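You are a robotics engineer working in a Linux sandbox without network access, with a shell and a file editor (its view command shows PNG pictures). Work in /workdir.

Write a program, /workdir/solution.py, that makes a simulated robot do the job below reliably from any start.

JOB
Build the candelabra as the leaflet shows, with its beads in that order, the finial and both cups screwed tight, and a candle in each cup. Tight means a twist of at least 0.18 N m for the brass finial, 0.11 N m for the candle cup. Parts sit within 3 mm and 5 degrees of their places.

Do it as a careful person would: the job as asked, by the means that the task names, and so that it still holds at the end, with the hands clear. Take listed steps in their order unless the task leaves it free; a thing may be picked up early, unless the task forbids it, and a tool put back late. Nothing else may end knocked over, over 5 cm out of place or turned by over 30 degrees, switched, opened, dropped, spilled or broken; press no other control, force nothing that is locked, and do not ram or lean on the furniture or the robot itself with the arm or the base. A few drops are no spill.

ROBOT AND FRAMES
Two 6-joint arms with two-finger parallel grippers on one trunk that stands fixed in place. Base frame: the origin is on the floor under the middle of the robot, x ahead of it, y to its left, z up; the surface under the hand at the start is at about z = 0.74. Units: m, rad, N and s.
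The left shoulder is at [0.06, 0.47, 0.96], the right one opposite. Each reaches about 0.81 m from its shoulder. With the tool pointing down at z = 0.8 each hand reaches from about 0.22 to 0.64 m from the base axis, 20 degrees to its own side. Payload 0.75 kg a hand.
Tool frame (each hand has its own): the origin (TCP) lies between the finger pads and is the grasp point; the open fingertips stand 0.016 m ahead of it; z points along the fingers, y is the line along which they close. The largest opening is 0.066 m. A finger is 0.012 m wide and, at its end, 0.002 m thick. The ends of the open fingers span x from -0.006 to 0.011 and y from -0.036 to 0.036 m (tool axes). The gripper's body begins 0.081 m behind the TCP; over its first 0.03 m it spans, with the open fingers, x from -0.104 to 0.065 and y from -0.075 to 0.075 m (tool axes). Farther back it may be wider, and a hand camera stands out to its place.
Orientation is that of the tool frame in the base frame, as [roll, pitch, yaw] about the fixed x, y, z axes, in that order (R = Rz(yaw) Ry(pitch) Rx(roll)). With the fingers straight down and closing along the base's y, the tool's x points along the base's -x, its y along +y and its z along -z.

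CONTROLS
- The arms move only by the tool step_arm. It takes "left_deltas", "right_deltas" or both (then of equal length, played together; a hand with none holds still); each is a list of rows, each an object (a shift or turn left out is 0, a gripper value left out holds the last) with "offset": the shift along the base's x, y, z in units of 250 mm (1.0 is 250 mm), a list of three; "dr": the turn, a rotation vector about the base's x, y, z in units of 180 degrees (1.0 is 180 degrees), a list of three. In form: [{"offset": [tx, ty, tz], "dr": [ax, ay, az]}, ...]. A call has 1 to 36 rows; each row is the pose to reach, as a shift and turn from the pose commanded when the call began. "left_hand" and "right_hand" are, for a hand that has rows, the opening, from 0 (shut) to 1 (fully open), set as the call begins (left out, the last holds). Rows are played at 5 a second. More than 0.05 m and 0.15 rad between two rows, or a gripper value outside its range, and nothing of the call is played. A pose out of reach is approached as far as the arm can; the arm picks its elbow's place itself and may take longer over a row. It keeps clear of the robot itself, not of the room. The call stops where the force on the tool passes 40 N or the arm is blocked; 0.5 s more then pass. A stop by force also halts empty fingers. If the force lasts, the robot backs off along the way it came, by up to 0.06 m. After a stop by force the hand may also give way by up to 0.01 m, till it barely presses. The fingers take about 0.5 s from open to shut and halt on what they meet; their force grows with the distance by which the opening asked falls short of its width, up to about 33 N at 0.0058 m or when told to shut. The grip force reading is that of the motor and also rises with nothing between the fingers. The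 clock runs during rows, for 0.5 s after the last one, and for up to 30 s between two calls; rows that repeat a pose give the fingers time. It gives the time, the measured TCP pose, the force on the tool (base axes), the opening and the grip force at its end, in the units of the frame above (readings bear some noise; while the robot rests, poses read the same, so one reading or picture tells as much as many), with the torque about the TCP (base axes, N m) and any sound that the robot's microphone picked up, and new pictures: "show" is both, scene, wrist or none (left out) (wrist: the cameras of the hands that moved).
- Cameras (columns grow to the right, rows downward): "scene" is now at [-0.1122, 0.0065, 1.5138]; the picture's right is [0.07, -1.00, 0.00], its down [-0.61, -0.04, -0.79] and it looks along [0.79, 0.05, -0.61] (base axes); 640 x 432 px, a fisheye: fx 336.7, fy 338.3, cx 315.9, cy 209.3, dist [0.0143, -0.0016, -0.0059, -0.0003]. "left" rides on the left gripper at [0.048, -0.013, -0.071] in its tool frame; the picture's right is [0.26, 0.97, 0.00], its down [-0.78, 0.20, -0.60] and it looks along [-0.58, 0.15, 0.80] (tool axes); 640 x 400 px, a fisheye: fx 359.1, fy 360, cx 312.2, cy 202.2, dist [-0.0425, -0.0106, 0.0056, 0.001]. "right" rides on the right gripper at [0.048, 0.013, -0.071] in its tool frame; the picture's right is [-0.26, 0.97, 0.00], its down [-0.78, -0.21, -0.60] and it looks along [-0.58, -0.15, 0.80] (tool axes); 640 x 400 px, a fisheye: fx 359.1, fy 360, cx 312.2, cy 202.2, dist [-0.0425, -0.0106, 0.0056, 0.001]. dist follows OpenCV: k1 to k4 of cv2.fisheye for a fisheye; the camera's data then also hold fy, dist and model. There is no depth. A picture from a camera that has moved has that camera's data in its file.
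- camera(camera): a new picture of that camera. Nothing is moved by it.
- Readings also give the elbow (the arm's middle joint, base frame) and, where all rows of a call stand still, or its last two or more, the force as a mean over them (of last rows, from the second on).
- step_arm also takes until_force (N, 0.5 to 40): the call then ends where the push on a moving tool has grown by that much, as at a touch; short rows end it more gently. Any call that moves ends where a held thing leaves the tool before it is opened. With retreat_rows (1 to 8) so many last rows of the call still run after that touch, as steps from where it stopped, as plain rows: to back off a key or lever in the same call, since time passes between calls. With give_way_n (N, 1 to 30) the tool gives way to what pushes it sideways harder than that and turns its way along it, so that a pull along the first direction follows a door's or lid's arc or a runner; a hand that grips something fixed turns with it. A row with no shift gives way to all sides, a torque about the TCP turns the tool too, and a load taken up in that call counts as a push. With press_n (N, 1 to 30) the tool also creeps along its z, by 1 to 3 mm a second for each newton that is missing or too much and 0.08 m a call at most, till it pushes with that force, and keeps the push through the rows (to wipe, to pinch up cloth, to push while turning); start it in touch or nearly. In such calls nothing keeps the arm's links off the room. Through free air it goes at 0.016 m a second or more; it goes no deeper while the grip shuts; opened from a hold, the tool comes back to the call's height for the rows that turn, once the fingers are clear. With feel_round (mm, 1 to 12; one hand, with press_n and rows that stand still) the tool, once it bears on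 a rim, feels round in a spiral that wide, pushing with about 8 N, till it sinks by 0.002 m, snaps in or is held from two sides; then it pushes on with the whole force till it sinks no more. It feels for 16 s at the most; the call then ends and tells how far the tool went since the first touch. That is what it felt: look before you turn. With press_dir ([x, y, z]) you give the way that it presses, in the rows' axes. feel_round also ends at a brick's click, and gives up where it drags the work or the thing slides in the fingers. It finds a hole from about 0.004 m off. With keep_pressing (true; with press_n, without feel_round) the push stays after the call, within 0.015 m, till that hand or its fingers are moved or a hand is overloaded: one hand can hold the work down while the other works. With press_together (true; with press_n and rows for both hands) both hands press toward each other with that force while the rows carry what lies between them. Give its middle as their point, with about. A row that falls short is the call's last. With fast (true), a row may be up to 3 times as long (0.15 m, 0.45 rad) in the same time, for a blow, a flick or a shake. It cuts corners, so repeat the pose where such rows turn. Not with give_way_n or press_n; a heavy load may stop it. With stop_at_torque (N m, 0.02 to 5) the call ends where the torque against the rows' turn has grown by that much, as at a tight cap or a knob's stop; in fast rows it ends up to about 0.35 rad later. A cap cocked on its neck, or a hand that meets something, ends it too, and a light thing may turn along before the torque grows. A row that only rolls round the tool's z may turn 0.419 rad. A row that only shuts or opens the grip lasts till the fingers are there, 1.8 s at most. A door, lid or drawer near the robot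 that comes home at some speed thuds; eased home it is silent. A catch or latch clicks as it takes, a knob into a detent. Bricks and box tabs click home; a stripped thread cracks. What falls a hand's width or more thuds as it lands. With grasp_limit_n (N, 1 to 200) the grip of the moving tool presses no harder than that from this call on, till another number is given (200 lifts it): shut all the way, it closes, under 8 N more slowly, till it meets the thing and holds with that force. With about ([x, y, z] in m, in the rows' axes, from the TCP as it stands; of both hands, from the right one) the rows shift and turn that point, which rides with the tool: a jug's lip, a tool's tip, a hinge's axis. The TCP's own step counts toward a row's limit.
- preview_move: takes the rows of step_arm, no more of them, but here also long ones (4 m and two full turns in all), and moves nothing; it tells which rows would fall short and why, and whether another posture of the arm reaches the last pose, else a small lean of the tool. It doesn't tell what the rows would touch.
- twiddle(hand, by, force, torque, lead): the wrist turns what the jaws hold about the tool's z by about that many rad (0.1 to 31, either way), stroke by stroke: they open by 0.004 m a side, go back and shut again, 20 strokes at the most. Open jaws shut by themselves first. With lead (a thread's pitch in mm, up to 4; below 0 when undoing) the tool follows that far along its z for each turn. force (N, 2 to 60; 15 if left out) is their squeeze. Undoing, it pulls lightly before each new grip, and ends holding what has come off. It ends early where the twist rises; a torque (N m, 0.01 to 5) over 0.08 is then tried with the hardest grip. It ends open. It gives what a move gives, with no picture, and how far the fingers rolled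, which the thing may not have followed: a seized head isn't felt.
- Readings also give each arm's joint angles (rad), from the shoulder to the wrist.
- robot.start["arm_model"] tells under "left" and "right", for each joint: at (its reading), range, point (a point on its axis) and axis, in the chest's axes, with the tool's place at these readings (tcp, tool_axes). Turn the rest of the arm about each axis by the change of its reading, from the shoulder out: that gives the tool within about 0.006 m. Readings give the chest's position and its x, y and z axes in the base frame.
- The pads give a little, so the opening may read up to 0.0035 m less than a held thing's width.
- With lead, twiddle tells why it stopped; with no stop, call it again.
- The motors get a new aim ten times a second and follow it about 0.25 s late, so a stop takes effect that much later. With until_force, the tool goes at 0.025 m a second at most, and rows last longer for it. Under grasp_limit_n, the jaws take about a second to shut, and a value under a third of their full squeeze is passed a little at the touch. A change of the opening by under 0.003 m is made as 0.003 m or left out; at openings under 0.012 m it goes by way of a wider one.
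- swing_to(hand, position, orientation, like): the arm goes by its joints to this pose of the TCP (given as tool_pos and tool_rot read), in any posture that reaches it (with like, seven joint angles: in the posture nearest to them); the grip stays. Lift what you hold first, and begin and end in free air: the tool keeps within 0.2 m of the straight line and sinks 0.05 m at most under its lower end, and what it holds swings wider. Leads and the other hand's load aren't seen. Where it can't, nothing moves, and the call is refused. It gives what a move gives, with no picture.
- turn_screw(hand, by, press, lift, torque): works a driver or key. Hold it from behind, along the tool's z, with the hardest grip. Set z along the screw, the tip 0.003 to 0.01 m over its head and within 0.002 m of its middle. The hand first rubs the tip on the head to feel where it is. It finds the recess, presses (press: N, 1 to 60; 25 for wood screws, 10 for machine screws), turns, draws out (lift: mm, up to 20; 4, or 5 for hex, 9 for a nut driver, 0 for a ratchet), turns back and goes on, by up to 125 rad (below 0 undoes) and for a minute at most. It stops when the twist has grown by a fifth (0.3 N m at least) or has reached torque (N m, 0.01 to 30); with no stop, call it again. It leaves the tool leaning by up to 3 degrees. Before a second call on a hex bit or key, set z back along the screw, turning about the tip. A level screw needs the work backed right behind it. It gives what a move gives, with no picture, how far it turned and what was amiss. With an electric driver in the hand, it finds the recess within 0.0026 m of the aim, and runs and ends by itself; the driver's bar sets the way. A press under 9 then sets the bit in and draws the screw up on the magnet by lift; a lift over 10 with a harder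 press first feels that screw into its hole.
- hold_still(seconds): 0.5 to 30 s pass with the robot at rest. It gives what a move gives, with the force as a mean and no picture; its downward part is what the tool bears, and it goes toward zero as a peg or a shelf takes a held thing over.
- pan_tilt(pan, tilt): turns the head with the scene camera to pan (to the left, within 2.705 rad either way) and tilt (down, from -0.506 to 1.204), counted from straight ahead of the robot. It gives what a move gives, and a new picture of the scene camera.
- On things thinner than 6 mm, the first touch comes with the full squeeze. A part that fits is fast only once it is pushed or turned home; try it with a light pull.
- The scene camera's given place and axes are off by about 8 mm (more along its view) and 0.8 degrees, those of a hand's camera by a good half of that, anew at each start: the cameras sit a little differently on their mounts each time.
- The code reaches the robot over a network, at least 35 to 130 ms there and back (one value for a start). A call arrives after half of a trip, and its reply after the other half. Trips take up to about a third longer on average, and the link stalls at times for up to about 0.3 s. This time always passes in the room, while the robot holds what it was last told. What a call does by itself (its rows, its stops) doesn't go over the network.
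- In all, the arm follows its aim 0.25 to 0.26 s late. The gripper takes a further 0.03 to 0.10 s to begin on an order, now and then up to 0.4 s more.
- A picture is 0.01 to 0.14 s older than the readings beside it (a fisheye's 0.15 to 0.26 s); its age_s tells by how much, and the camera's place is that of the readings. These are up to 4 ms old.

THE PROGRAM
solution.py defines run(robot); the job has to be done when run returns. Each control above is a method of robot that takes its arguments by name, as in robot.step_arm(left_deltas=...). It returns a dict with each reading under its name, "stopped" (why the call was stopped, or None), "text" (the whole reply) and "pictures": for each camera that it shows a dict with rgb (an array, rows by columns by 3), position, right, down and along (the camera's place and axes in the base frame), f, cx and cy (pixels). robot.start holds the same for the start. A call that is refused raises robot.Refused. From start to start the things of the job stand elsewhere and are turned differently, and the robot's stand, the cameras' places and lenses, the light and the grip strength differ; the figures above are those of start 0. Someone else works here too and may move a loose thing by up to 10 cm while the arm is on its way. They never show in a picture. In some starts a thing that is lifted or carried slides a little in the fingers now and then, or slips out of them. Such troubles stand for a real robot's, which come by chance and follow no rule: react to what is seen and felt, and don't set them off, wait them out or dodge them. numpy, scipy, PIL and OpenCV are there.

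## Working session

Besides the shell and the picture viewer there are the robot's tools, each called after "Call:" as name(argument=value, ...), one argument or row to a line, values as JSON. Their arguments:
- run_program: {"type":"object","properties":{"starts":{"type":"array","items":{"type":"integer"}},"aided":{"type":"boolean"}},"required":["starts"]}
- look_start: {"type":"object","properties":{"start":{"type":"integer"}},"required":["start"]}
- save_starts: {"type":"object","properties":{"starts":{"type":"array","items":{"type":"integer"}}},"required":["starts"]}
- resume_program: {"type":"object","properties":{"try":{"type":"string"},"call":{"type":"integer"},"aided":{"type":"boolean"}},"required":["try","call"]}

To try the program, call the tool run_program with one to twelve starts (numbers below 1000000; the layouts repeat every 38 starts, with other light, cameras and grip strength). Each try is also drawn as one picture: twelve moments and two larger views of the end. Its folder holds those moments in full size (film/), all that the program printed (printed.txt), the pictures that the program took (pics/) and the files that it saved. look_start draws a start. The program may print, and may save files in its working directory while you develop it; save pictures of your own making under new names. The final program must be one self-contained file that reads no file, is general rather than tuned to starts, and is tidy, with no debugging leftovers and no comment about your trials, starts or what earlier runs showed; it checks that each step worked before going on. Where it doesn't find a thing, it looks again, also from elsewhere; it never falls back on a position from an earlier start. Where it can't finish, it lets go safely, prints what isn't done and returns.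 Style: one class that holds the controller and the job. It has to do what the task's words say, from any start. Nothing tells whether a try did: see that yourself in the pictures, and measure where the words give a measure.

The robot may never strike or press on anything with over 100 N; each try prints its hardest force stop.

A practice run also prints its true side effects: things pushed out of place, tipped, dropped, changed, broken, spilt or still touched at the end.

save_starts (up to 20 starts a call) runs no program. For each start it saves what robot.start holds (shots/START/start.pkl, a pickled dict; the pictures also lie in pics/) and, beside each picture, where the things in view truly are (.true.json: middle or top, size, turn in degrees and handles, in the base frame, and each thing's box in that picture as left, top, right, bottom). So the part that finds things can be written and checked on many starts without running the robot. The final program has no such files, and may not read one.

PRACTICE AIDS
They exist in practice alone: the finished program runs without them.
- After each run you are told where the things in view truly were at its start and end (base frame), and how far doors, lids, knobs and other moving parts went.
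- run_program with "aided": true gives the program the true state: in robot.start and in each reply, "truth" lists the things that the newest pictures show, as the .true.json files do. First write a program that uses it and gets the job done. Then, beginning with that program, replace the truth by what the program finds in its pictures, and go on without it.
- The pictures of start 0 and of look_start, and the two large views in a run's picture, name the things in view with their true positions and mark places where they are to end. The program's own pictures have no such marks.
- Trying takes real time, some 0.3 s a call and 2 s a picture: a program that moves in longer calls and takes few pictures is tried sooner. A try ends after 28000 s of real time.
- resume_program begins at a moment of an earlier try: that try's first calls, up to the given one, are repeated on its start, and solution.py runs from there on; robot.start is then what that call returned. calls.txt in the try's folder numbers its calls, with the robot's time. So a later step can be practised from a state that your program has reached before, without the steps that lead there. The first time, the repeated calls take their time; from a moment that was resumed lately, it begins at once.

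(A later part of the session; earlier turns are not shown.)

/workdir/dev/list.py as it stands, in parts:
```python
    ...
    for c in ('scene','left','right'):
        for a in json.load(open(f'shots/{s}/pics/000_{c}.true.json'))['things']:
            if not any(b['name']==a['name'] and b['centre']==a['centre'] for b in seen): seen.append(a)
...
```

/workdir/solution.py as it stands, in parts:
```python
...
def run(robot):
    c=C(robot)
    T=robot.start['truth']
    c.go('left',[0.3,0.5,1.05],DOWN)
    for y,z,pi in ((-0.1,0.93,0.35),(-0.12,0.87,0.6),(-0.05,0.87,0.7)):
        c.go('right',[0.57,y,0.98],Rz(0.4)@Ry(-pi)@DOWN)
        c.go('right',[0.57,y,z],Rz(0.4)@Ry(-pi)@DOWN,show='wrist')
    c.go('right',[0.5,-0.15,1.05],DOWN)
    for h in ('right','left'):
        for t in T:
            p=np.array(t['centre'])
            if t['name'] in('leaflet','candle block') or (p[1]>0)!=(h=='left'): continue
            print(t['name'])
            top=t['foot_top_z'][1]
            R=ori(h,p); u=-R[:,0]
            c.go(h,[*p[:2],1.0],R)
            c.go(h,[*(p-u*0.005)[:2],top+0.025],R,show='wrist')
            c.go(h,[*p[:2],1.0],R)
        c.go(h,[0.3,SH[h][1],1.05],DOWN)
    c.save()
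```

```bash
cd /workdir && head -42 runs/004_start2/printed.txt | cut -c1-260; cat > dev/mont.py <<'E'
import sys,pickle,numpy as np,cv2
# usage: mont.py run out cols scale [indices]
L=pickle.load(open(f'runs/{sys.argv[1]}/log.pkl','rb'))
cols=int(sys.argv[3]); sc=float(sys.argv[4])
idx=[]
for a in sys.argv[5:]:
    if '-' in a: b,c=a.split('-'); idx+=list(range(int(b),min(int(c)+1,len(L))))
    else: idx.append(int(a))
ims=[]
for i in idx or range(len(L)):
    for c,p in L[i].get('pictures',{}).items():
        im=p['rgb'][...,::-1]
        if c!='scene': im=im[::-1,::-1]
        im=cv2.resize(np.ascontiguousarray(im[:400]),None,fx=sc,fy=sc,interpolation=cv2.INTER_CUBIC if sc>1 else cv2.INTER_AREA)
        cv2.putText(im,f'{i}{c[0]}',(5,20),0,0.7,(0,0,255),2); ims.append(im)
while len(ims)%cols: ims.append(ims[0]*0)
cv2.imwrite(f'view/{sys.argv[2]}.png',np.vstack([np.hstack(ims[i:i+cols]) for i in range(0,len(ims),cols)]))
E
python3 dev/mont.py 004_start2 a 3 1 2-23; python3 dev/mont.py 004_start2 b 3 1 24-60
```

```text
1 left [0.3  0.5  1.05] err [ 1.5 -0.6  2. ] [-0.023  0.021  0.001] F [0.2, -0.2, -2.8] gap 0.066 None []
2 right [ 0.57 -0.1   0.98] err [-4.4 -0.1 -6.4] [ 0.003  0.008 -0.   ] F [-9.4, -6.8, -2.9] gap 0.066 None []
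3 right [ 0.57 -0.1   0.93] err [ -4.9  -2.  -25. ] [-0.017  0.035  0.008] F [9.5, 6.7, 1.4] gap 0.066 None []
4 right [ 0.57 -0.12  0.98] err [ -2.5   2.1 -22.7] [-0.016  0.038  0.011] F [6.8, 6.8, 0.9] gap 0.066 None []
5 right [ 0.57 -0.12  0.87] err [-1.5  0.9  1.5] [0.007 0.001 0.011] F [1.4, 0.7, 2.8] gap 0.066 None []
6 right [ 0.57 -0.05  0.98] err [ 1.4 -3.9 -5.8] [0.001 0.008 0.01 ] F [-6.6, -6.1, -2.2] gap 0.066 None []
7 right [ 0.57 -0.05  0.87] err [ 1.  -3.5  2.4] [0.003 0.004 0.007] F [1.3, 1.2, 3.0] gap 0.066 None []
8 right [ 0.5  -0.15  1.05] err [  6.6   8.7 -17.4] [ 0.012 -0.075  0.044] F [-3.6, -2.4, -0.7] gap 0.066 None ['right hand out of reach, approached as far as the arm can: row 6 (row 6: the arm is stretched; short by 0.022 m and 0.07 rad)']
blue clay bead
9 right [ 0.477 -0.125  1.   ] err [  8.4   6.6 -38.7] [ 0.036 -0.004  0.03 ] F [9.9, 6.7, 1.9] gap 0.066 None []
10 right [ 0.473 -0.128  0.795] err [  6.5   7.1 -17.4] [ 0.061 -0.037  0.039] F [0.9, 0.6, 1.3] gap 0.066 None []
11 right [ 0.477 -0.125  1.   ] err [  5.9   8.1 -36.2] [ 0.044 -0.011  0.044] F [-2.1, -1.8, -3.1] gap 0.066 None []
drip dish
12 right [ 0.346 -0.126  1.   ] err [  9.1  10.7 -31.2] [ 0.044 -0.004  0.035] F [4.8, 6.1, 0.9] gap 0.066 None []
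13 right [ 0.343 -0.13   0.777] err [  4.7   7.  -15.1] [ 0.071 -0.028  0.036] F [1.2, 0.5, 1.8] gap 0.066 None []
14 right [ 0.346 -0.126  1.   ] err [  4.3   7.7 -35.8] [0.044 0.002 0.043] F [0.7, 0.3, -2.8] gap 0.066 None []
beeswax candle
15 right [ 0.546 -0.268  1.   ] err [  1.9   8.1 -19.1] [ 0.049 -0.045  0.046] F [-8.6, -4.4, -1.7] gap 0.066 None []
16 right [ 0.541 -0.27   0.869] err [  7.2   8.8 -14.8] [ 0.05  -0.054  0.035] F [0.9, 0.4, 2.5] gap 0.066 None []
17 right [ 0.546 -0.268  1.   ] err [  5.9   9.3 -39.4] [ 0.039 -0.019  0.043] F [-1.9, -0.2, -3.1] gap 0.066 None []
drip dish
18 right [ 0.377 -0.247  1.   ] err [  9.   11.  -28.9] [ 0.043 -0.018  0.035] F [4.9, 3.8, -0.7] gap 0.066 None []
19 right [ 0.373 -0.25   0.777] err [  4.7   7.4 -15.7] [ 0.061 -0.046  0.03 ] F [0.6, 0.8, 2.5] gap 0.066 None []
20 right [ 0.377 -0.247  1.   ] err [  3.3   8.1 -31.9] [ 0.043 -0.014  0.038] F [0.1, 0.1, -3.4] gap 0.066 None []
beeswax candle
21 right [ 0.521 -0.334  1.   ] err [  4.    9.1 -20.8] [ 0.044 -0.053  0.046] F [-6.7, -2.6, -2.7] gap 0.066 None []
22 right [ 0.516 -0.335  0.869] err [  4.5   7.7 -17.1] [ 0.046 -0.059  0.037] F [1.8, 0.7, 2.8] gap 0.066 None []
23 right [ 0.521 -0.334  1.   ] err [  3.3   7.7 -39.3] [ 0.035 -0.022  0.039] F [0.4, 0.2, -3.0] gap 0.066 None []
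candle cup
24 right [ 0.4   -0.368  1.   ] err [  8.1  10.  -26.8] [ 0.037 -0.036  0.034] F [6.3, 2.1, 1.9] gap 0.066 None []
25 right [ 0.395 -0.369  0.799] err [  4.4   8.7 -14.5] [ 0.044 -0.065  0.031] F [1.3, 0.8, 2.8] gap 0.066 None []
26 right [ 0.4   -0.368  1.   ] err [  3.7   8.8 -29.2] [ 0.036 -0.031  0.038] F [0.5, 0.2, -3.4] gap 0.066 None []
candle cup
27 right [ 0.473 -0.191  1.   ] err [  6.6   5.1 -18.8] [ 0.06  -0.043  0.031] F [-6.9, -3.5, -2.3] gap 0.066 None []
28 right [ 0.469 -0.194  0.799] err [  6.5  10.4 -16. ] [ 0.058 -0.046  0.033] F [1.9, 0.7, 1.2] gap 0.066 None []
29 right [ 0.473 -0.191  1.   ] err [  3.1   7.9 -41.4] [ 0.039 -0.009  0.04 ] F [-0.2, 0.4, -3.4] gap 0.066 None []
30 right [ 0.3  -0.47  1.05] err [  8.4  11.1 -18.4] [ 0.024 -0.06   0.044] F [4.7, 0.9, 1.6] gap 0.066 None []
candelabra foot
31 left [0.389 0.007 1.   ] err [-0.7 16.3  4.4] [-0.016  0.016  0.033] F [-4.1, 6.0, -1.5] gap 0.066 None ['left hand out of reach, approached as far as the arm can: row 13 (row 13: the arm is stretched; short by 0.014 m and 0.017 rad)']
32 left [0.386 0.011 0.922] err [ -3.8  15.4 -14.4] [0.016 0.042 0.032] F [8.9, -11.0, 1.4] gap 0.066 None []
33 left [0.389 0.007 1.   ] err [-2.5 14.1  2.7] [-0.013  0.018  0.024] F [-3.3, 4.4, -0.9] gap 0.066 None []
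cream clay bead
```

View /workdir/view/a.png

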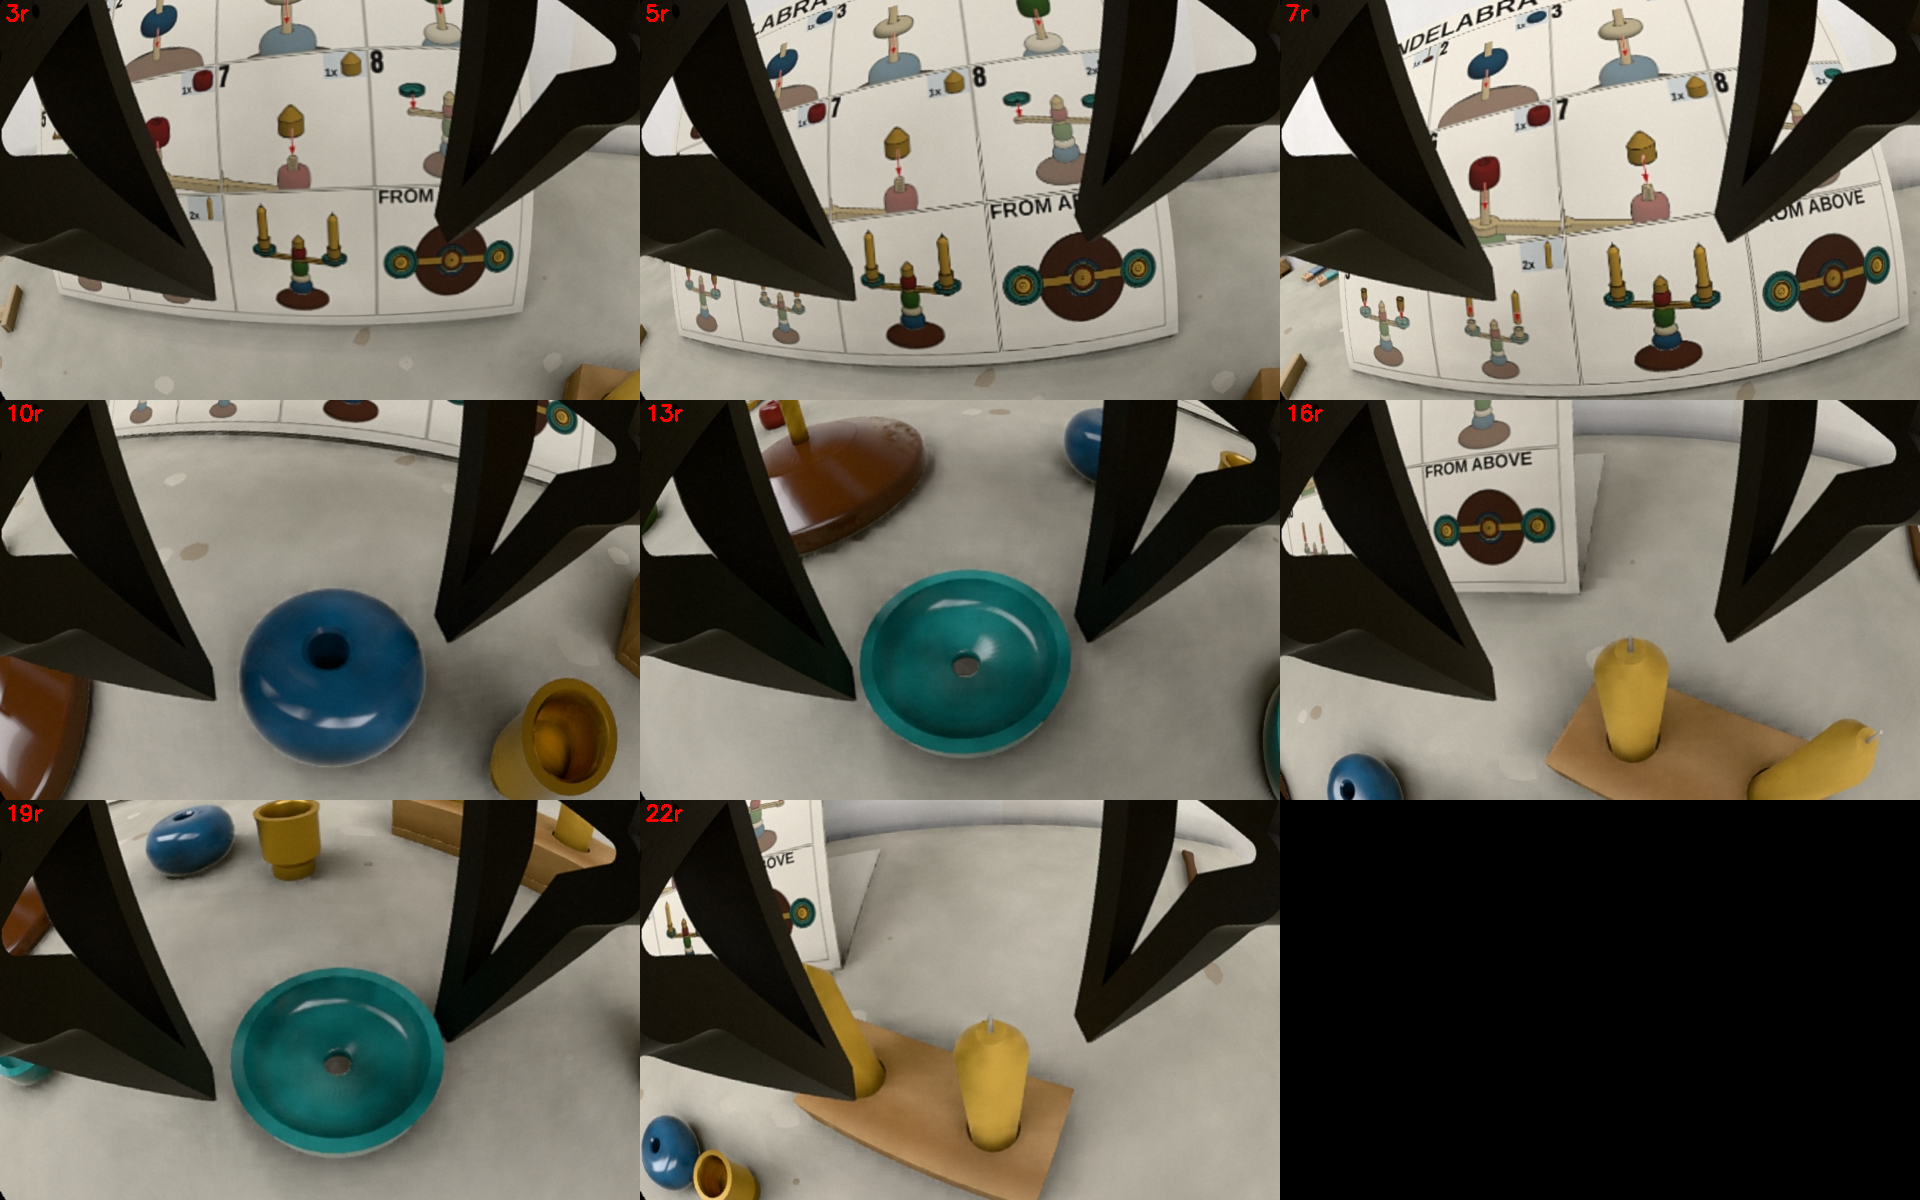

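View /workdir/view/b.png

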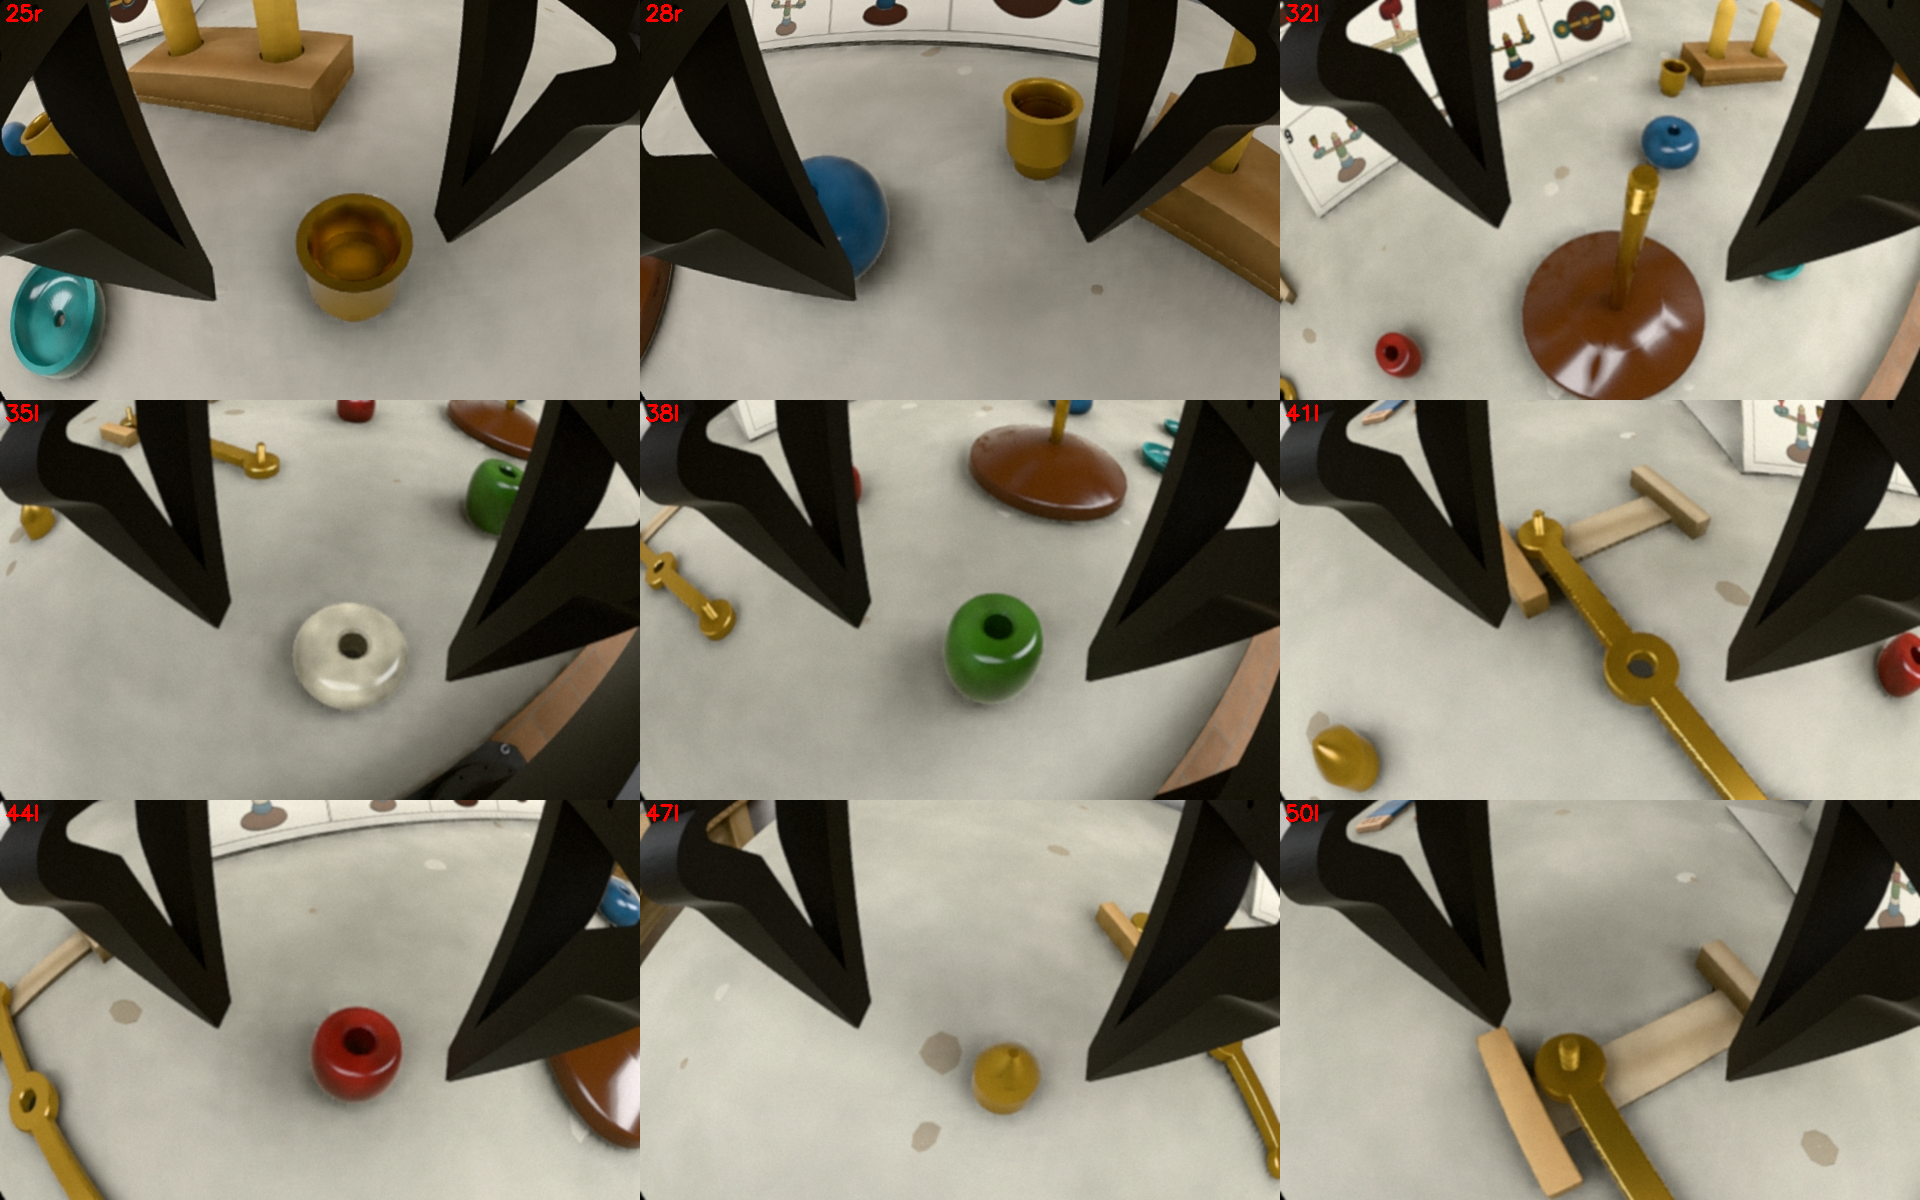

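```bash
cd /workdir && cat > dev/kin.py <<'E'
import numpy as np
from scipy.spatial.transform import Rotation as Rot
SH={'left':np.array([.06,.47,.96]),'right':np.array([.06,-.47,.96])}
SG={'left':np.array([-1,1,1,-1,1,-1.]),'right':np.ones(6)}
DOWN=np.diag([-1.,1,-1])
def Rz(a): c,s=np.cos(a),np.sin(a); return np.array([[c,-s,0],[s,c,0],[0,0,1]])
def Ry(a): c,s=np.cos(a),np.sin(a); return np.array([[c,0,s],[0,1,0],[-s,0,c]])
PAR=[0.05955,0.3,0.3,0.1997]
def fk(h,q,P=PAR,full=False):
    R1=Rz(q[0]); R2=R1@Ry(q[1]); e=SH[h]+R2@[P[0],0,P[1]]
    R3=R2@Ry(q[2]); w=e+R3[:,2]*P[2]
    R4=R3@Rz(q[3]); R5=R4@Ry(q[4]); R6=R5@Rz(q[5]); p=w+R6[:,2]*P[3]
    if full:
        ax=np.array([R1[:,2],R2[:,1],R3[:,1],R4[:,2],R5[:,1],R6[:,2]]); pt=np.array([SH[h],SH[h],e,w,w,w])
        return p,R6,np.vstack([np.cross(ax,p-pt).T,ax.T]),ax,pt
    return p,R6
def ik(h,p,R,P=PAR):
    w=p-R[:,2]*P[3]-SH[h]; q1=np.arctan2(w[1],w[0]); r=np.hypot(w[0],w[1]); d=np.linalg.norm(w)
    a=np.hypot(P[0],P[1]); o=np.arctan2(P[0],P[1]); c=(d*d-a*a-P[2]**2)/(2*a*P[2])
    if abs(c)>1: return None
    b=np.arccos(c); q2=np.arctan2(r,w[2])-np.arctan2(P[2]*np.sin(b),a+P[2]*c)-o; q3=b+o
    M=(Rz(q1)@Ry(q2+q3)).T@R
    return np.array([q1,q2,q3,np.arctan2(M[1,2],M[0,2]),np.arccos(M[2,2]),np.arctan2(M[2,1],-M[2,0])])
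def pose(r,h): return np.array(r[h+'_tool_pos']),Rot.from_euler('xyz',r[h+'_tool_rot']).as_matrix()
def joints(r,h): return np.array(r[h+'_joint angles'])[[0,1,3,4,5,6]]*SG[h]
def rv(R): return Rot.from_matrix(R).as_rotvec()
def ex(w): return Rot.from_rotvec(w).as_matrix()
E
cat > dev/t1.py <<'E'
import sys; sys.path.insert(0,'dev')
from kin import *
import pickle,json
from scipy.optimize import least_squares
np.set_printoptions(precision=4,suppress=True,linewidth=170)
L=pickle.load(open('runs/004_start2/log.pkl','rb'))
def res(P):
    o=[]
    for r in L:
        for h in SH:
            p,R=fk(h,joints(r,h),P); p1,R1=pose(r,h); o.append(np.r_[p-p1,rv(R@R1.T)*.3])
    return np.array(o)
s=least_squares(lambda P:res(P).ravel(),PAR); print(s.x,res(s.x).std(0),res(s.x).mean(0))
print(np.array([ik(h,*pose(r,h))-joints(r,h) for r in L for h in SH if ik(h,*pose(r,h)) is not None]).std(0))
for r in L[:12]+L[32:36]:
    for h,c in r['pictures'].items():
        if h=='scene': continue
        p,R=pose(r,h); print(h,R.T@(c['position']-p),R.T@c['right'],R.T@c['along'],c['f'],c['age_s'])
for s in (0,1,3):
    r=pickle.load(open(f'shots/{s}/start.pkl','rb'))
    for h in SH:
        c=r['pictures'][h]; p,R=pose(r,h); print(s,h,R.T@(c['position']-p),R.T@c['right'],R.T@c['along'],c['f'],c['fy'],c['cx'],c['cy'],c['dist'])
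for s in range(38):
    seen=[]
    for c in ('scene','left','right'):
        for a in json.load(open(f'shots/{s}/pics/000_{c}.true.json'))['things']:
            if not any(b['name']==a['name'] and b['centre']==a['centre'] for b in seen): seen.append(a)
    o=[]
    for a in seen:
        d=[np.linalg.norm(np.array(a['centre'][:2])-SH[h][:2]) for h in SH]
        if 'foot' in a['name']: o.append('foot %.2f %.2f'%tuple(d))
        elif (min(d)>0.585 or min(d)<0.2) and a['name'] not in('leaflet','arm rest','candle block'): o.append(a['name'].replace(' clay bead','').split()[-1]+' %.2f'%min(d))
    print(s,o)
E
python3 dev/t1.py
```

```text
[0.0595 0.3    0.3001 0.1998] [0.0002 0.0002 0.0003 0.0003 0.0003 0.0004] [-0.     -0.      0.     -0.      0.0002 -0.0001]
[0.0008 0.0014 0.0028 0.0009 0.0017 0.0014]
right [ 0.0477  0.0113 -0.0716] [-0.2551  0.967   0.0014] [-0.5756 -0.153   0.8033] 359.1 0.228
left [ 0.0479 -0.0116 -0.0705] [0.2568 0.9664 0.002 ] [-0.5764  0.1515  0.803 ] 359.1 0.178
right [ 0.0478  0.0112 -0.0716] [-0.2551  0.9669  0.0018] [-0.5761 -0.1535  0.8029] 359.1 0.216
right [ 0.0477  0.0113 -0.0717] [-0.2542  0.9671  0.0007] [-0.5763 -0.1521  0.803 ] 359.1 0.218
right [ 0.0476  0.0116 -0.0712] [-0.2554  0.9668  0.0011] [-0.5754 -0.153   0.8035] 359.1 0.232
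right [ 0.0485  0.0116 -0.0715] [-0.2559  0.9667  0.0016] [-0.5753 -0.1536  0.8033] 359.1 0.212
left [ 0.0484 -0.012  -0.0706] [0.2574 0.9663 0.0007] [-0.5774  0.1531  0.8019] 359.1 0.203
left [ 0.0486 -0.0119 -0.0708] [0.2563 0.9666 0.0019] [-0.5765  0.1513  0.803 ] 359.1 0.187
0 left [ 0.0474 -0.0125 -0.0708] [ 0.254   0.9673 -0.0007] [-0.578   0.1524  0.8017] 359.1 360.0 312.2 202.2 [-0.0425 -0.0106  0.0056  0.001 ]
0 right [ 0.0489  0.0118 -0.0714] [-0.257   0.9664  0.0004] [-0.5771 -0.1538  0.802 ] 359.1 360.0 312.2 202.2 [-0.0425 -0.0106  0.0056  0.001 ]
1 left [ 0.0479 -0.0119 -0.0706] [0.2555 0.9669 0.0018] [-0.5757  0.1507  0.8036] 359.1 360.0 312.2 202.2 [-0.0425 -0.0106  0.0056  0.001 ]
1 right [ 0.0475  0.0115 -0.0717] [-0.2546  0.967   0.0013] [-0.576  -0.1528  0.8031] 359.1 360.0 312.2 202.2 [-0.0425 -0.0106  0.0056  0.001 ]
3 left [ 0.0485 -0.0136 -0.071 ] [ 0.2548  0.967  -0.0014] [-0.5772  0.1534  0.8021] 359.1 360.0 312.2 202.2 [-0.0425 -0.0106  0.0056  0.001 ]
3 right [ 0.0486  0.0141 -0.0712] [-0.2564  0.9665 -0.0018] [-0.5772 -0.1516  0.8024] 359.1 360.0 312.2 202.2 [-0.0425 -0.0106  0.0056  0.001 ]
0 ['foot 0.78 0.63', 'cream 0.59']
1 ['foot 0.51 0.61', 'cup 0.66']
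2 ['foot 0.57 0.58']
3 ['foot 0.64 0.61']
4 ['foot 0.61 0.66']
5 ['foot 0.58 0.66', 'arm 0.64', 'candle 0.59', 'cup 0.62']
6 ['foot 0.67 0.60', 'blue 0.60']
7 ['foot 0.57 0.61', 'stick 0.70']
8 ['foot 0.52 0.63', 'dish 0.65']
9 ['foot 0.72 0.67', 'red 0.65', 'candle 0.59', 'finial 0.73']
10 ['foot 0.60 0.53', 'blue 0.64', 'arm 0.63', 'red 0.64', 'dish 0.62', 'finial 0.65', 'cup 0.73']
11 ['foot 0.63 0.56', 'cream 0.65', 'cup 0.65']
12 ['foot 0.58 0.73', 'cream 0.59']
13 ['foot 0.54 0.65', 'blue 0.20', 'finial 0.60']
14 ['foot 0.42 0.69', 'candle 0.62', 'cup 0.60']
15 ['foot 0.56 0.63']
16 ['foot 0.50 0.73', 'candle 0.59']
17 ['foot 0.64 0.65', 'blue 0.61']
18 ['foot 0.66 0.58']
19 ['foot 0.70 0.62', 'candle 0.59', 'candle 0.60']
20 ['foot 0.56 0.58', 'candle 0.62']
21 ['foot 0.55 0.47', 'cream 0.20', 'dish 0.59']
22 ['foot 0.49 0.71', 'blue 0.61']
23 ['foot 0.59 0.63', 'blue 0.65', 'green 0.69', 'candle 0.60', 'cup 0.64']
24 ['foot 0.65 0.52']
25 ['foot 0.63 0.61', 'finial 0.59']
26 ['foot 0.69 0.58', 'cup 0.59']
27 ['foot 0.71 0.62', 'blue 0.62', 'arm 0.65', 'cup 0.67']
28 ['foot 0.59 0.72', 'blue 0.59', 'dish 0.63', 'finial 0.72', 'cup 0.70']
29 ['foot 0.43 0.71', 'dish 0.62']
30 ['foot 0.64 0.65', 'cup 0.59']
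31 ['foot 0.51 0.73', 'blue 0.68', 'dish 0.70', 'candle 0.66', 'candle 0.62']
32 ['foot 0.66 0.68', 'candle 0.59']
33 ['foot 0.52 0.68', 'green 0.62', 'candle 0.62', 'candle 0.60', 'finial 0.69', 'cup 0.66']
34 ['foot 0.52 0.75', 'arm 0.60', 'candle 0.74', 'dish 0.67', 'candle 0.70', 'finial 0.61', 'cup 0.65']
35 ['foot 0.58 0.75', 'candle 0.61']
36 ['foot 0.59 0.78', 'cup 0.63']
37 ['foot 0.48 0.80']
```

```bash
cd /workdir && sed -i 's/^PAR=.*/PAR=[0.0595,0.3,0.3,0.1998]/' dev/kin.py && cat > dev/base0.py <<'E'
import pickle
def ori(h,p,pitch=0,yaw=0):
    d=np.array(p)[:2]-SH[h][:2]
    return Rz(np.arctan2(d[1],d[0])+yaw)@Ry(-pitch)@DOWN
class C:
    def __init__(s,r):
        s.r=r; s.last=r.start; s.log=[r.start]; s.cmd={h:s.pose(h) for h in SH}; s.quiet=False
    def pose(s,h): return pose(s.last,h)
    def do(s,name,**k):
        s.last=getattr(s.r,name)(**k); s.last['cmd']=dict(s.cmd); s.log.append(s.last); return s.last
    def go(s,h,p,R=None,show=None,step=0.04,hold=0,grip=None,**k):
        p0,R0=s.cmd[h]
        if R is None: R=R0
        if p is None: p=p0
        p=np.array(p,float); d=p-p0; w=rv(R@R0.T)
        n=int(max(np.linalg.norm(d)/step,np.linalg.norm(w)/0.14))+1
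        rows=[{'offset':list(d*(i+1)/n/0.25),'dr':list(w*(i+1)/n/np.pi)} for i in range(n)]
        if show: hold+=2; k['show']=show
        rows+=[rows[-1]]*hold
        if grip is not None: k[h+'_hand']=grip
        s.cmd[h]=(p,R)
        s.do('step_arm',**{h+'_deltas':rows},**k)
        p1,R1=s.pose(h)
        if not s.quiet or s.extra() or grip is not None: print(len(s.log)-1,h,np.round(p,3),'err',np.round((p1-p)*1e3,1),np.round(rv(R1@R.T),3),'F',s.last[h+'_wrist_force'],'gap',s.last[h+'_finger_gap'],s.last[h+'_finger_force'],s.last['stopped'],s.extra())
        return s.last
    def servo(s,h,p,R,n=2):
        s.go(h,p,R)
        for i in range(n):
            p1,R1=s.pose(h); pc,Rc=s.cmd[h]
            s.go(h,pc+np.array(p)-p1,R@R1.T@Rc)
    def extra(s):
        return [l for l in s.last['text'].split('\n') if not l.startswith(('time_s','left_','right_','chest','head pan','left joints allow','right joints allow'))]
    def save(s): pickle.dump(s.log,open('log.pkl','wb'))
E
cat dev/kin.py dev/base0.py - > solution.py <<'E'
def run(robot):
    c=C(robot); c.quiet=True
    try: job(c,robot)
    finally: c.save()
def job(c,robot):
    home={h:np.array([0.3,SH[h][1]*0.5,1.0]) for h in SH}
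    for h in SH: c.go(h,home[h],ori(h,home[h]))
    done=set()
    for name,zg in (('brass finial',0.760),('candle cup',0.765),('drip dish',0.759),('beeswax candle',0.82),('blue clay bead',0.762),('cream clay bead',0.759),('green clay bead',0.765),('red clay bead',0.76),('candelabra arm',0.759)):
        T=c.do('camera',camera='scene')['truth']
        t=[t for t in T if t['name']==name][0]; p=np.array(t['centre']); h='left' if p[1]>0 else 'right'; o='right' if h=='left' else 'left'
        print(name)
        R=ori(h,p) if 'arm' not in name else Rz(np.radians(t['yaw']))@DOWN
        c.go(h,[*p[:2],0.95],R); c.servo(h,[*p[:2],zg+0.05],R,1); c.do('camera',camera=h)
        c.servo(h,[*p[:2],zg],R); c.go(h,None,grip=0,show='wrist',hold=3)
        c.go(h,[*p[:2],1.0],R)
        m=np.array([0.29,0,1.0]); c.servo(h,m,ori(h,m),1); c.do('camera',camera=h)
        u=-ori(o,m)[:,0]; dz=0.74-zg+(0.03 if 'wax' in name else 0.01)
        back=0.07 if 'arm' not in name else 0.1
        c.go(o,m-u*0.15+[0,0,dz],ori(o,m,0.93))
        c.go(o,m-u*back+[0,0,dz],ori(o,m,0.93),show='wrist')
        c.go(o,m-u*0.035+[0,0,0.74-zg-0.04],ori(o,m,1.6),show='wrist')
        c.go(o,m-u*0.15+[0,0,dz],ori(o,m,0.93))
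        c.go(o,home[o],ori(o,home[o]))
        c.go(h,[*p[:2],1.0],R); c.servo(h,[*p[:2],zg+0.04],R,1); c.servo(h,[*p[:2],zg+0.001],R); c.go(h,None,grip=1,hold=3)
        c.go(h,[*p[:2],0.95],R); c.go(h,home[h],ori(h,home[h]))
E
```

```text
(no output)
```

Call:
run_program(
  starts=[2],
  aided=true,
)

```text
start 2: the program ran to its end; ended at 439 s after 245 calls; force stops 2, the hardest at 51 N; side effects: candle cream on the floor; picture: runs/005_start2/film.png
truly, at the start (base frame, m): candelabra foot middle [0.389, 0.007, 0.818], turned 76.0 degrees; blue clay bead middle [0.477, -0.125, 0.755], turned 179.0 degrees; cream clay bead middle [0.247, 0.277, 0.748], turned 55.0 degrees; green clay bead middle [0.289, 0.15, 0.759], turned -107.0 degrees; candelabra arm middle [0.466, 0.299, 0.753], turned 29.0 degrees; red clay bead middle [0.443, 0.154, 0.752], turned -45.0 degrees; drip dish middle [0.346, -0.126, 0.746], turned 82.0 degrees; beeswax candle middle [0.546, -0.268, 0.795], turned -110.0 degrees; drip dish middle [0.377, -0.247, 0.746], turned -122.0 degrees; beeswax candle middle [0.521, -0.334, 0.795], turned -110.0 degrees; brass finial middle [0.424, 0.422, 0.756], turned -136.0 degrees; candle cup middle [0.4, -0.368, 0.757], turned 135.0 degrees; candle cup middle [0.473, -0.191, 0.757], turned -105.0 degrees; candle block middle [0.534, -0.301, 0.753], turned -110.0 degrees; leaflet middle [0.724, -0.006, 0.873], turned -86.0 degrees; arm rest middle [0.549, 0.311, 0.747], turned -62.0 degrees
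truly, at the end (base frame, m): candelabra foot middle [0.371, -0.006, 0.818], turned 95.0 degrees; blue clay bead middle [0.447, -0.142, 0.755], turned 161.0 degrees; green clay bead middle [0.289, 0.146, 0.759], turned -110.0 degrees; candelabra arm middle [0.484, 0.114, 0.75], turned 27.0 degrees; red clay bead middle [0.474, 0.084, 0.752], turned -51.0 degrees; drip dish middle [0.351, -0.161, 0.746], turned 76.0 degrees; beeswax candle middle [0.569, -0.299, 0.796], turned -112.0 degrees; drip dish middle [0.405, -0.274, 0.746], turned -90.0 degrees; beeswax candle middle [0.53, -0.349, 0.795], turned -122.0 degrees; brass finial middle [0.502, 0.187, 0.756], turned -144.0 degrees; candle cup middle [0.408, -0.374, 0.757], turned 142.0 degrees; candle cup middle [0.473, -0.191, 0.757], turned -105.0 degrees; candle block middle [0.548, -0.319, 0.753], turned -122.0 degrees; leaflet middle [0.724, -0.006, 0.873], turned -86.0 degrees

229 left [0.29 0.   1.  ] err [-89.3 355.6  20.6] [ 0.789 -0.099 -0.164] F [2.4, -4.8, 0.9] gap 0.0 26.0 None ['stops so far: 3, the hardest at 51 N']
230 left [ 0.379 -0.356  0.979] err [-89.9 357.   15.7] [ 0.801 -0.11  -0.162] F [-4.5, 9.9, -2.5] gap 0.0 25.6 None ['stops so far: 3, the hardest at 51 N']
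232 right [ 0.224 -0.135  0.991] err [79.1 64.5 44.7] [ 0.639 -1.533  1.239] F [-4.8, -2.4, 0.7] gap 0.066 0.0 None ['stops so far: 3, the hardest at 51 N']
233 right [ 0.246 -0.09   0.991] err [78.3 58.3 40.8] [ 0.645 -1.549  1.244] F [-5.3, -7.4, -3.0] gap 0.0655 0.0 None ['stops so far: 3, the hardest at 51 N']
234 right [ 0.275 -0.031  0.941] err [80.  62.5 40. ] [ 0.407 -2.013  0.29 ] F [-5.1, -4.9, 2.3] gap 0.066 0.0 None ['stops so far: 3, the hardest at 51 N']
235 right [ 0.224 -0.135  0.991] err [83.  67.7 29.7] [ 0.662 -1.528  1.227] F [4.8, 2.7, -3.3] gap 0.066 0.0 None ['stops so far: 3, the hardest at 51 N']
236 right [ 0.3   -0.235  1.   ] err [80.5 66.6 30.5] [ 1.137 -0.648  1.604] F [0.7, 1.2, -3.6] gap 0.066 0.0 None ['stops so far: 3, the hardest at 51 N']
237 left [0.469 0.164 1.   ] err [-89.7 350.1  18.8] [-0.118  0.784 -0.182] F [-7.7, -0.5, -2.5] gap 0.0 25.8 None ['stops so far: 3, the hardest at 51 N']
238 left [0.469 0.164 0.799] err [-87.9 354.8  23.3] [-0.115  0.778 -0.179] F [1.5, 0.1, 1.6] gap 0.0 25.9 None ['stops so far: 3, the hardest at 51 N']
239 left [ 0.557 -0.191  0.776] err [-95.9 360.7  17.3] [-0.11   0.799 -0.17 ] F [-6.6, 5.0, 1.9] gap 0.0 25.7 None ['stops so far: 3, the hardest at 51 N']
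240 left [0.469 0.164 0.76 ] err [-91.1 348.9  21.8] [-0.116  0.779 -0.173] F [-7.3, -1.1, 1.9] gap 0.0 25.5 None ['stops so far: 3, the hardest at 51 N']
241 left [ 0.56  -0.185  0.738] err [-92.6 358.5  20.7] [-0.111  0.802 -0.164] F [-5.9, 4.2, 2.3] gap 0.0 26.4 None ['stops so far: 3, the hardest at 51 N']
242 left [ 0.562 -0.194  0.739] err [-92.2 358.8  19.1] [-0.097  0.799 -0.177] F [-7.3, 4.7, 1.5] gap 0.0 25.9 None ['stops so far: 3, the hardest at 51 N']
243 left [ 0.562 -0.194  0.739] err [-91.7 357.8  18.2] [-0.096  0.796 -0.176] F [4.4, -2.9, -0.5] gap 0.066 0.1 None ['stops so far: 3, the hardest at 51 N']
244 left [0.469 0.164 0.95 ] err [-91.5 353.2   9.3] [-0.121  0.812 -0.172] F [-3.1, -0.3, -3.7] gap 0.066 0.0 None ['stops so far: 3, the hardest at 51 N']
245 left [0.3   0.235 1.   ] err [-88.  354.2  21.9] [ 0.763  0.166 -0.168] F [5.0, 0.8, 2.6] gap 0.066 0.0 None ['stops so far: 3, the hardest at 51 N']
```

```bash
cd /workdir && grep -v "None \['stops so far[^']*'\]$" runs/005_start2/printed.txt | head -40 | cut -c1-420; python3 dev/mont.py 005_start2 a 4 0.75 6-28 33-55 60-82 87-109
```

```text
brass finial
11 left [0.424 0.422 0.748] err [-1.   0.  10.3] [-0.023 -0.003 -0.003] F [0.0, 0.3, 6.2] gap 0.025 33.1 None []
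19 right [ 0.224 -0.135  0.99 ] err [  6.2  10.6 -13.7] [ 0.052 -0.014  0.002] F [1.3, 0.1, -4.2] gap 0.066 0.0 None ["right hand out of reach, approached as far as the arm can: row 5 (row 5: the arm can't take that pose from this posture; short by 0.014 m and 0.07 rad)"]
20 right [ 0.3   -0.235  1.   ] err [-68.7 110.1 -23.5] [ 0.795 -0.571  0.313] F [2.1, 0.3, -3.7] gap 0.066 0.1 None ["right hand out of reach, approached as far as the arm can: row 1 (row 1: the arm can't take that pose from this posture; short by 0.015 m and 0.122 rad)"]
27 left [0.428 0.425 0.75 ] err [-5.  -2.1 10.5] [-0.029  0.005 -0.003] F [-1.4, -0.2, 0.6] gap 0.0658 0.0 None []
candle cup
33 right [ 0.472 -0.479  0.829] err [-117.   170.5  -29.2] [ 0.681 -1.349  0.465] F [0.2, -1.8, -3.5] gap 0.066 0.1 None ["right hand out of reach, approached as far as the arm can: row 4 (row 4: the arm can't take that pose from this posture; short by 0.004 m and 0.035 rad)"]
35 right [ 0.4   -0.368  0.765] err [-80.2 124.1   7.5] [ 0.511 -1.009  0.348] F [-0.6, -0.6, 3.2] gap 0.066 0.1 None ["right hand out of reach, approached as far as the arm can: row 5 (row 5: the arm would meet the robot's body; short by 0.003 m and 0.017 rad)"]
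36 right [ 0.48  -0.492  0.758] err [-116.3  172.1    4. ] [ 0.705 -1.379  0.484] F [-1.7, -0.9, -0.4] gap 0.066 0.1 None ["right hand out of reach, approached as far as the arm can: row 6 (row 6: the arm can't take that pose from this posture; short by 0.006 m and 0.052 rad)"]
37 right [ 0.516 -0.54   0.761] err [-152.   218.8    0.6] [ 0.879 -1.747  0.611] F [-2.0, -0.2, 1.2] gap 0.066 0.0 None ["right hand out of reach, approached as far as the arm can: row 1 (row 1: the arm can't take that pose from this posture; short by 0.014 m and 0.105 rad)"]
38 right [ 0.516 -0.54   0.761] err [-151.1  218.1    0.5] [ 0.887 -1.74   0.621] F [-1.1, -0.9, -0.1] gap 0.0 24.4 None []
41 right [ 0.432 -0.217  1.002] err [-1.681e+02  2.571e+02  1.000e-01] [ 2.218 -0.624  0.703] F [-3.2, -8.1, -3.3] gap 0.0 25.0 None ['right hand out of reach, approached as far as the arm can: row 13 (row 13: joint 4, 6 at its end (1 is at the shoulder); short by 0.008 m and 0.07 rad)']
45 left [0.275 0.031 0.935] err [-14.2  33.2  59.2] [ 0.575  0.282 -0.022] F [0.4, 0.5, 1.9] gap 0.0658 0.1 None ["left hand out of reach, approached as far as the arm can: row 1 (row 1: the arm can't take that pose from this posture; short by 0.01 m and 0.105 rad)"]
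48 right [ 0.4   -0.368  1.   ] err [-135.   398.1  -14.6] [ 0.332 -0.3    0.936] F [2.9, 8.2, 1.7] gap 0.0 24.7 None ['right hand out of reach, approached as far as the arm can: row 2 (row 2: joint 4 at its end (1 is at the shoulder); short by 0.011 m and 0.14 rad)']
50 right [ 0.535 -0.76   0.799] err [-168.2  487.1   -3.2] [ 0.461 -0.392  1.171] F [4.9, 2.4, -3.5] gap 0.0 24.7 None ['right hand out of reach, approached as far as the arm can: row 9 (row 9: joint 4, 6 at its end (1 is at the shoulder); short by 0.024 m and 0.087 rad)']
51 right [ 0.4   -0.368  0.766] err [-146.2  421.7    8.1] [ 0.396 -0.345  1.034] F [-2.8, -6.5, 2.2] gap 0.0 24.6 None ["right hand out of reach, approached as far as the arm can: row 10 (row 10: the arm would meet the robot's body; short by 0.025 m and 0.07 rad)"]
52 right [ 0.546 -0.79   0.758] err [-184.4  520.6    6.8] [ 0.494 -0.412  1.275] F [3.9, 2.0, -4.3] gap 0.0 24.8 None ['right hand out of reach, approached as far as the arm can: row 10 (row 10: joint 4, 6 at its end (1 is at the shoulder); short by 0.024 m and 0.07 rad)']
53 right [ 0.584 -0.889  0.759] err [-211.1  586.1    5.1] [ 0.557 -0.462  1.438] F [1.4, 1.0, -3.4] gap 0.0 25.6 None ['right hand out of reach, approached as far as the arm can: row 2 (row 2: joint 4, 6 at its end (1 is at the shoulder); short by 0.034 m and 0.105 rad)']
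54 right [ 0.584 -0.889  0.759] err [-212.2  585.     5.4] [ 0.561 -0.456  1.436] F [0.6, 0.9, -2.0] gap 0.066 0.0 None []
56 right [ 0.3   -0.235  1.   ] err [-102.8  453.   -47.6] [ 0.614 -0.29   0.978] F [-1.8, -6.1, -1.1] gap 0.066 0.0 None ['right hand out of reach, approached as far as the arm can: row 1 (row 1: the arm is stretched; short by 0.036 m and 0.105 rad)']
drip dish
58 right [ 0.356 -0.132  0.95 ] err [-158.8  351.     1.5] [ 0.621 -0.266  0.909] F [-0.9, -4.3, 0.0] gap 0.066 0.1 None ['right hand out of reach, approached as far as the arm can: row 1 (row 1: the arm is stretched; short by 0.032 m and 0.017 rad)']
59 right [ 0.356 -0.132  0.809] err [-159.8  348.8   38. ] [ 0.622 -0.258  0.901] F [2.9, 5.5, 8.3] gap 0.066 0.1 None ["right hand out of reach, approached as far as the arm can: row 4 (row 4: the arm would meet the robot's body; short by 0.035 m and 0.0 rad)"]
60 right [ 0.516 -0.481  0.771] err [-194.8  415.6   35.4] [ 0.764 -0.28   1.088] F [3.5, 5.5, -3.1] gap 0.066 0.0 None ['right hand out of reach, approached as far as the arm can: row 9 (row 9: joint 4 at its end (1 is at the shoulder); short by 0.037 m and 0.122 rad)']
62 right [ 0.356 -0.132  0.759] err [-124.2  260.    49.7] [ 0.487 -0.179  0.709] F [-2.4, -8.2, 0.6] gap 0.066 0.2 None ["right hand out of reach, approached as far as the arm can: row 6 (row 6: the arm would meet the robot's body; short by 0.011 m and 0.035 rad)"]
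63 right [ 0.48  -0.392  0.709] err [-158.7  335.2   56.8] [ 0.624 -0.205  0.925] F [-1.6, 7.4, -0.7] gap 0.066 0.0 None ['right hand out of reach, approached as far as the arm can: row 7 (row 7: joint 4 at its end (1 is at the shoulder); short by 0.036 m and 0.122 rad)']
64 right [ 0.515 -0.467  0.702] err [-167.1  355.9   57.8] [ 0.686 -0.229  0.967] F [2.0, 4.5, -3.0] gap 0.066 0.1 None ['right hand out of reach, approached as far as the arm can: row 3 (row 3: joint 4, 6 at its end (1 is at the shoulder); short by 0.027 m and 0.105 rad)']
65 right [ 0.515 -0.467  0.702] err [-166.7  353.8   58.2] [ 0.682 -0.224  0.961] F [3.1, 3.7, -2.7] gap 0.0 23.6 None []
66 right [ 0.356 -0.132  1.   ] err [-136.   304.5   17.7] [ 0.585 -0.157  0.837] F [-1.6, -4.5, -1.2] gap 0.0 23.0 None ['right hand out of reach, approached as far as the arm can: row 11 (row 11: the arm is stretched; short by 0.032 m and 0.07 rad)']
67 right [0.29 0.   1.  ] err [-70.7 173.3  17.2] [ 0.593 -0.077  0.583] F [0.0, -3.2, -0.4] gap 0.0 23.4 None ['right hand out of reach, approached as far as the arm can: row 1 (row 1: the arm is stretched; short by 0.038 m and 0.07 rad)']
68 right [ 0.361 -0.173  0.983] err [-86.9 219.6   6.4] [ 0.731 -0.045  0.712] F [5.5, 11.0, 1.1] gap 0.0 23.0 None ['right hand out of reach, approached as far as the arm can: row 5 (row 5: joint 4, 6 at its end (1 is at the shoulder); short by 0.01 m and 0.07 rad)']
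70 left [0.224 0.135 0.991] err [37.3 65.7 38.8] [0.601 0.445 0.245] F [-3.2, 4.0, -2.4] gap 0.0658 0.1 stopped in row 8 (left hand): the arm was blocked (hand on the other arm); the commanded pose is now the measured one ['stops so far: 1', 'stopped in row 8 (left hand): the arm was blocked (hand on the other arm); the commanded pose is now the measured one']
71 left [0.259 0.063 0.991] err [26.5 96.6 37.8] [0.605 0.454 0.264] F [-1.9, 11.0, -4.2] gap 0.0658 0.0 None ['left hand out of reach, approached as far as the arm can: row 2 (row 2: the arm would meet the other arm; short by 0.03 m and 0.0 rad)', 'stops so far: 1']
77 right [ 0.468 -0.357  0.75 ] err [-134.6  252.7   48.9] [ 0.84  -0.315  1.002] F [-2.8, -1.6, -1.4] gap 0.0 23.2 None ['right hand out of reach, approached as far as the arm can: row 8 (row 8: joint 4 at its end (1 is at the shoulder); short by 0.009 m and 0.052 rad)', 'stops so far: 1']
79 right [ 0.487 -0.384  0.71 ] err [-146.2  275.    50.5] [ 0.931 -0.324  1.105] F [-2.4, -3.9, 0.0] gap 0.0 23.6 None ['right hand out of reach, approached as far as the arm can: row 10 (row 10: joint 4 at its end (1 is at the shoulder); short by 0.027 m and 0.14 rad)', 'stops so far: 1']
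80 right [ 0.502 -0.407  0.71 ] err [-157.4  292.5   51.5] [ 0.998 -0.341  1.196] F [-1.1, -1.8, -0.5] gap 0.0 23.0 None ['right hand out of reach, approached as far as the arm can: row 1 (row 1: joint 4 at its end (1 is at the shoulder); short by 0.007 m and 0.052 rad)', 'stops so far: 1']
beeswax candle
87 right [ 0.702 -0.566  0.812] err [-176.3  329.8   57.8] [ 0.855 -0.811  1.352] F [-6.6, -2.8, 0.5] gap 0.066 0.1 None ['right hand out of reach, approached as far as the arm can: row 11 (row 11: joint 4, 6 at its end (1 is at the shoulder); short by 0.009 m and 0.07 rad)', 'stops so far: 1']
90 right [ 0.721 -0.594  0.76 ] err [-189.5  356.3   68.1] [ 0.942 -0.846  1.481] F [-7.7, -2.4, 2.4] gap 0.0658 0.2 None ['right hand out of reach, approached as far as the arm can: row 13 (row 13: joint 4 at its end (1 is at the shoulder); short by 0.027 m and 0.157 rad)', 'stops so far: 1']
91 right [ 0.736 -0.624  0.752] err [-196.4  371.8   70.2] [ 1.007 -0.88   1.543] F [-6.8, -2.0, 1.6] gap 0.066 0.1 None ['right hand out of reach, approached as far as the arm can: row 2 (row 2: joint 4, 6 at its end (1 is at the shoulder); short by 0.019 m and 0.105 rad)', 'stops so far: 1']
```

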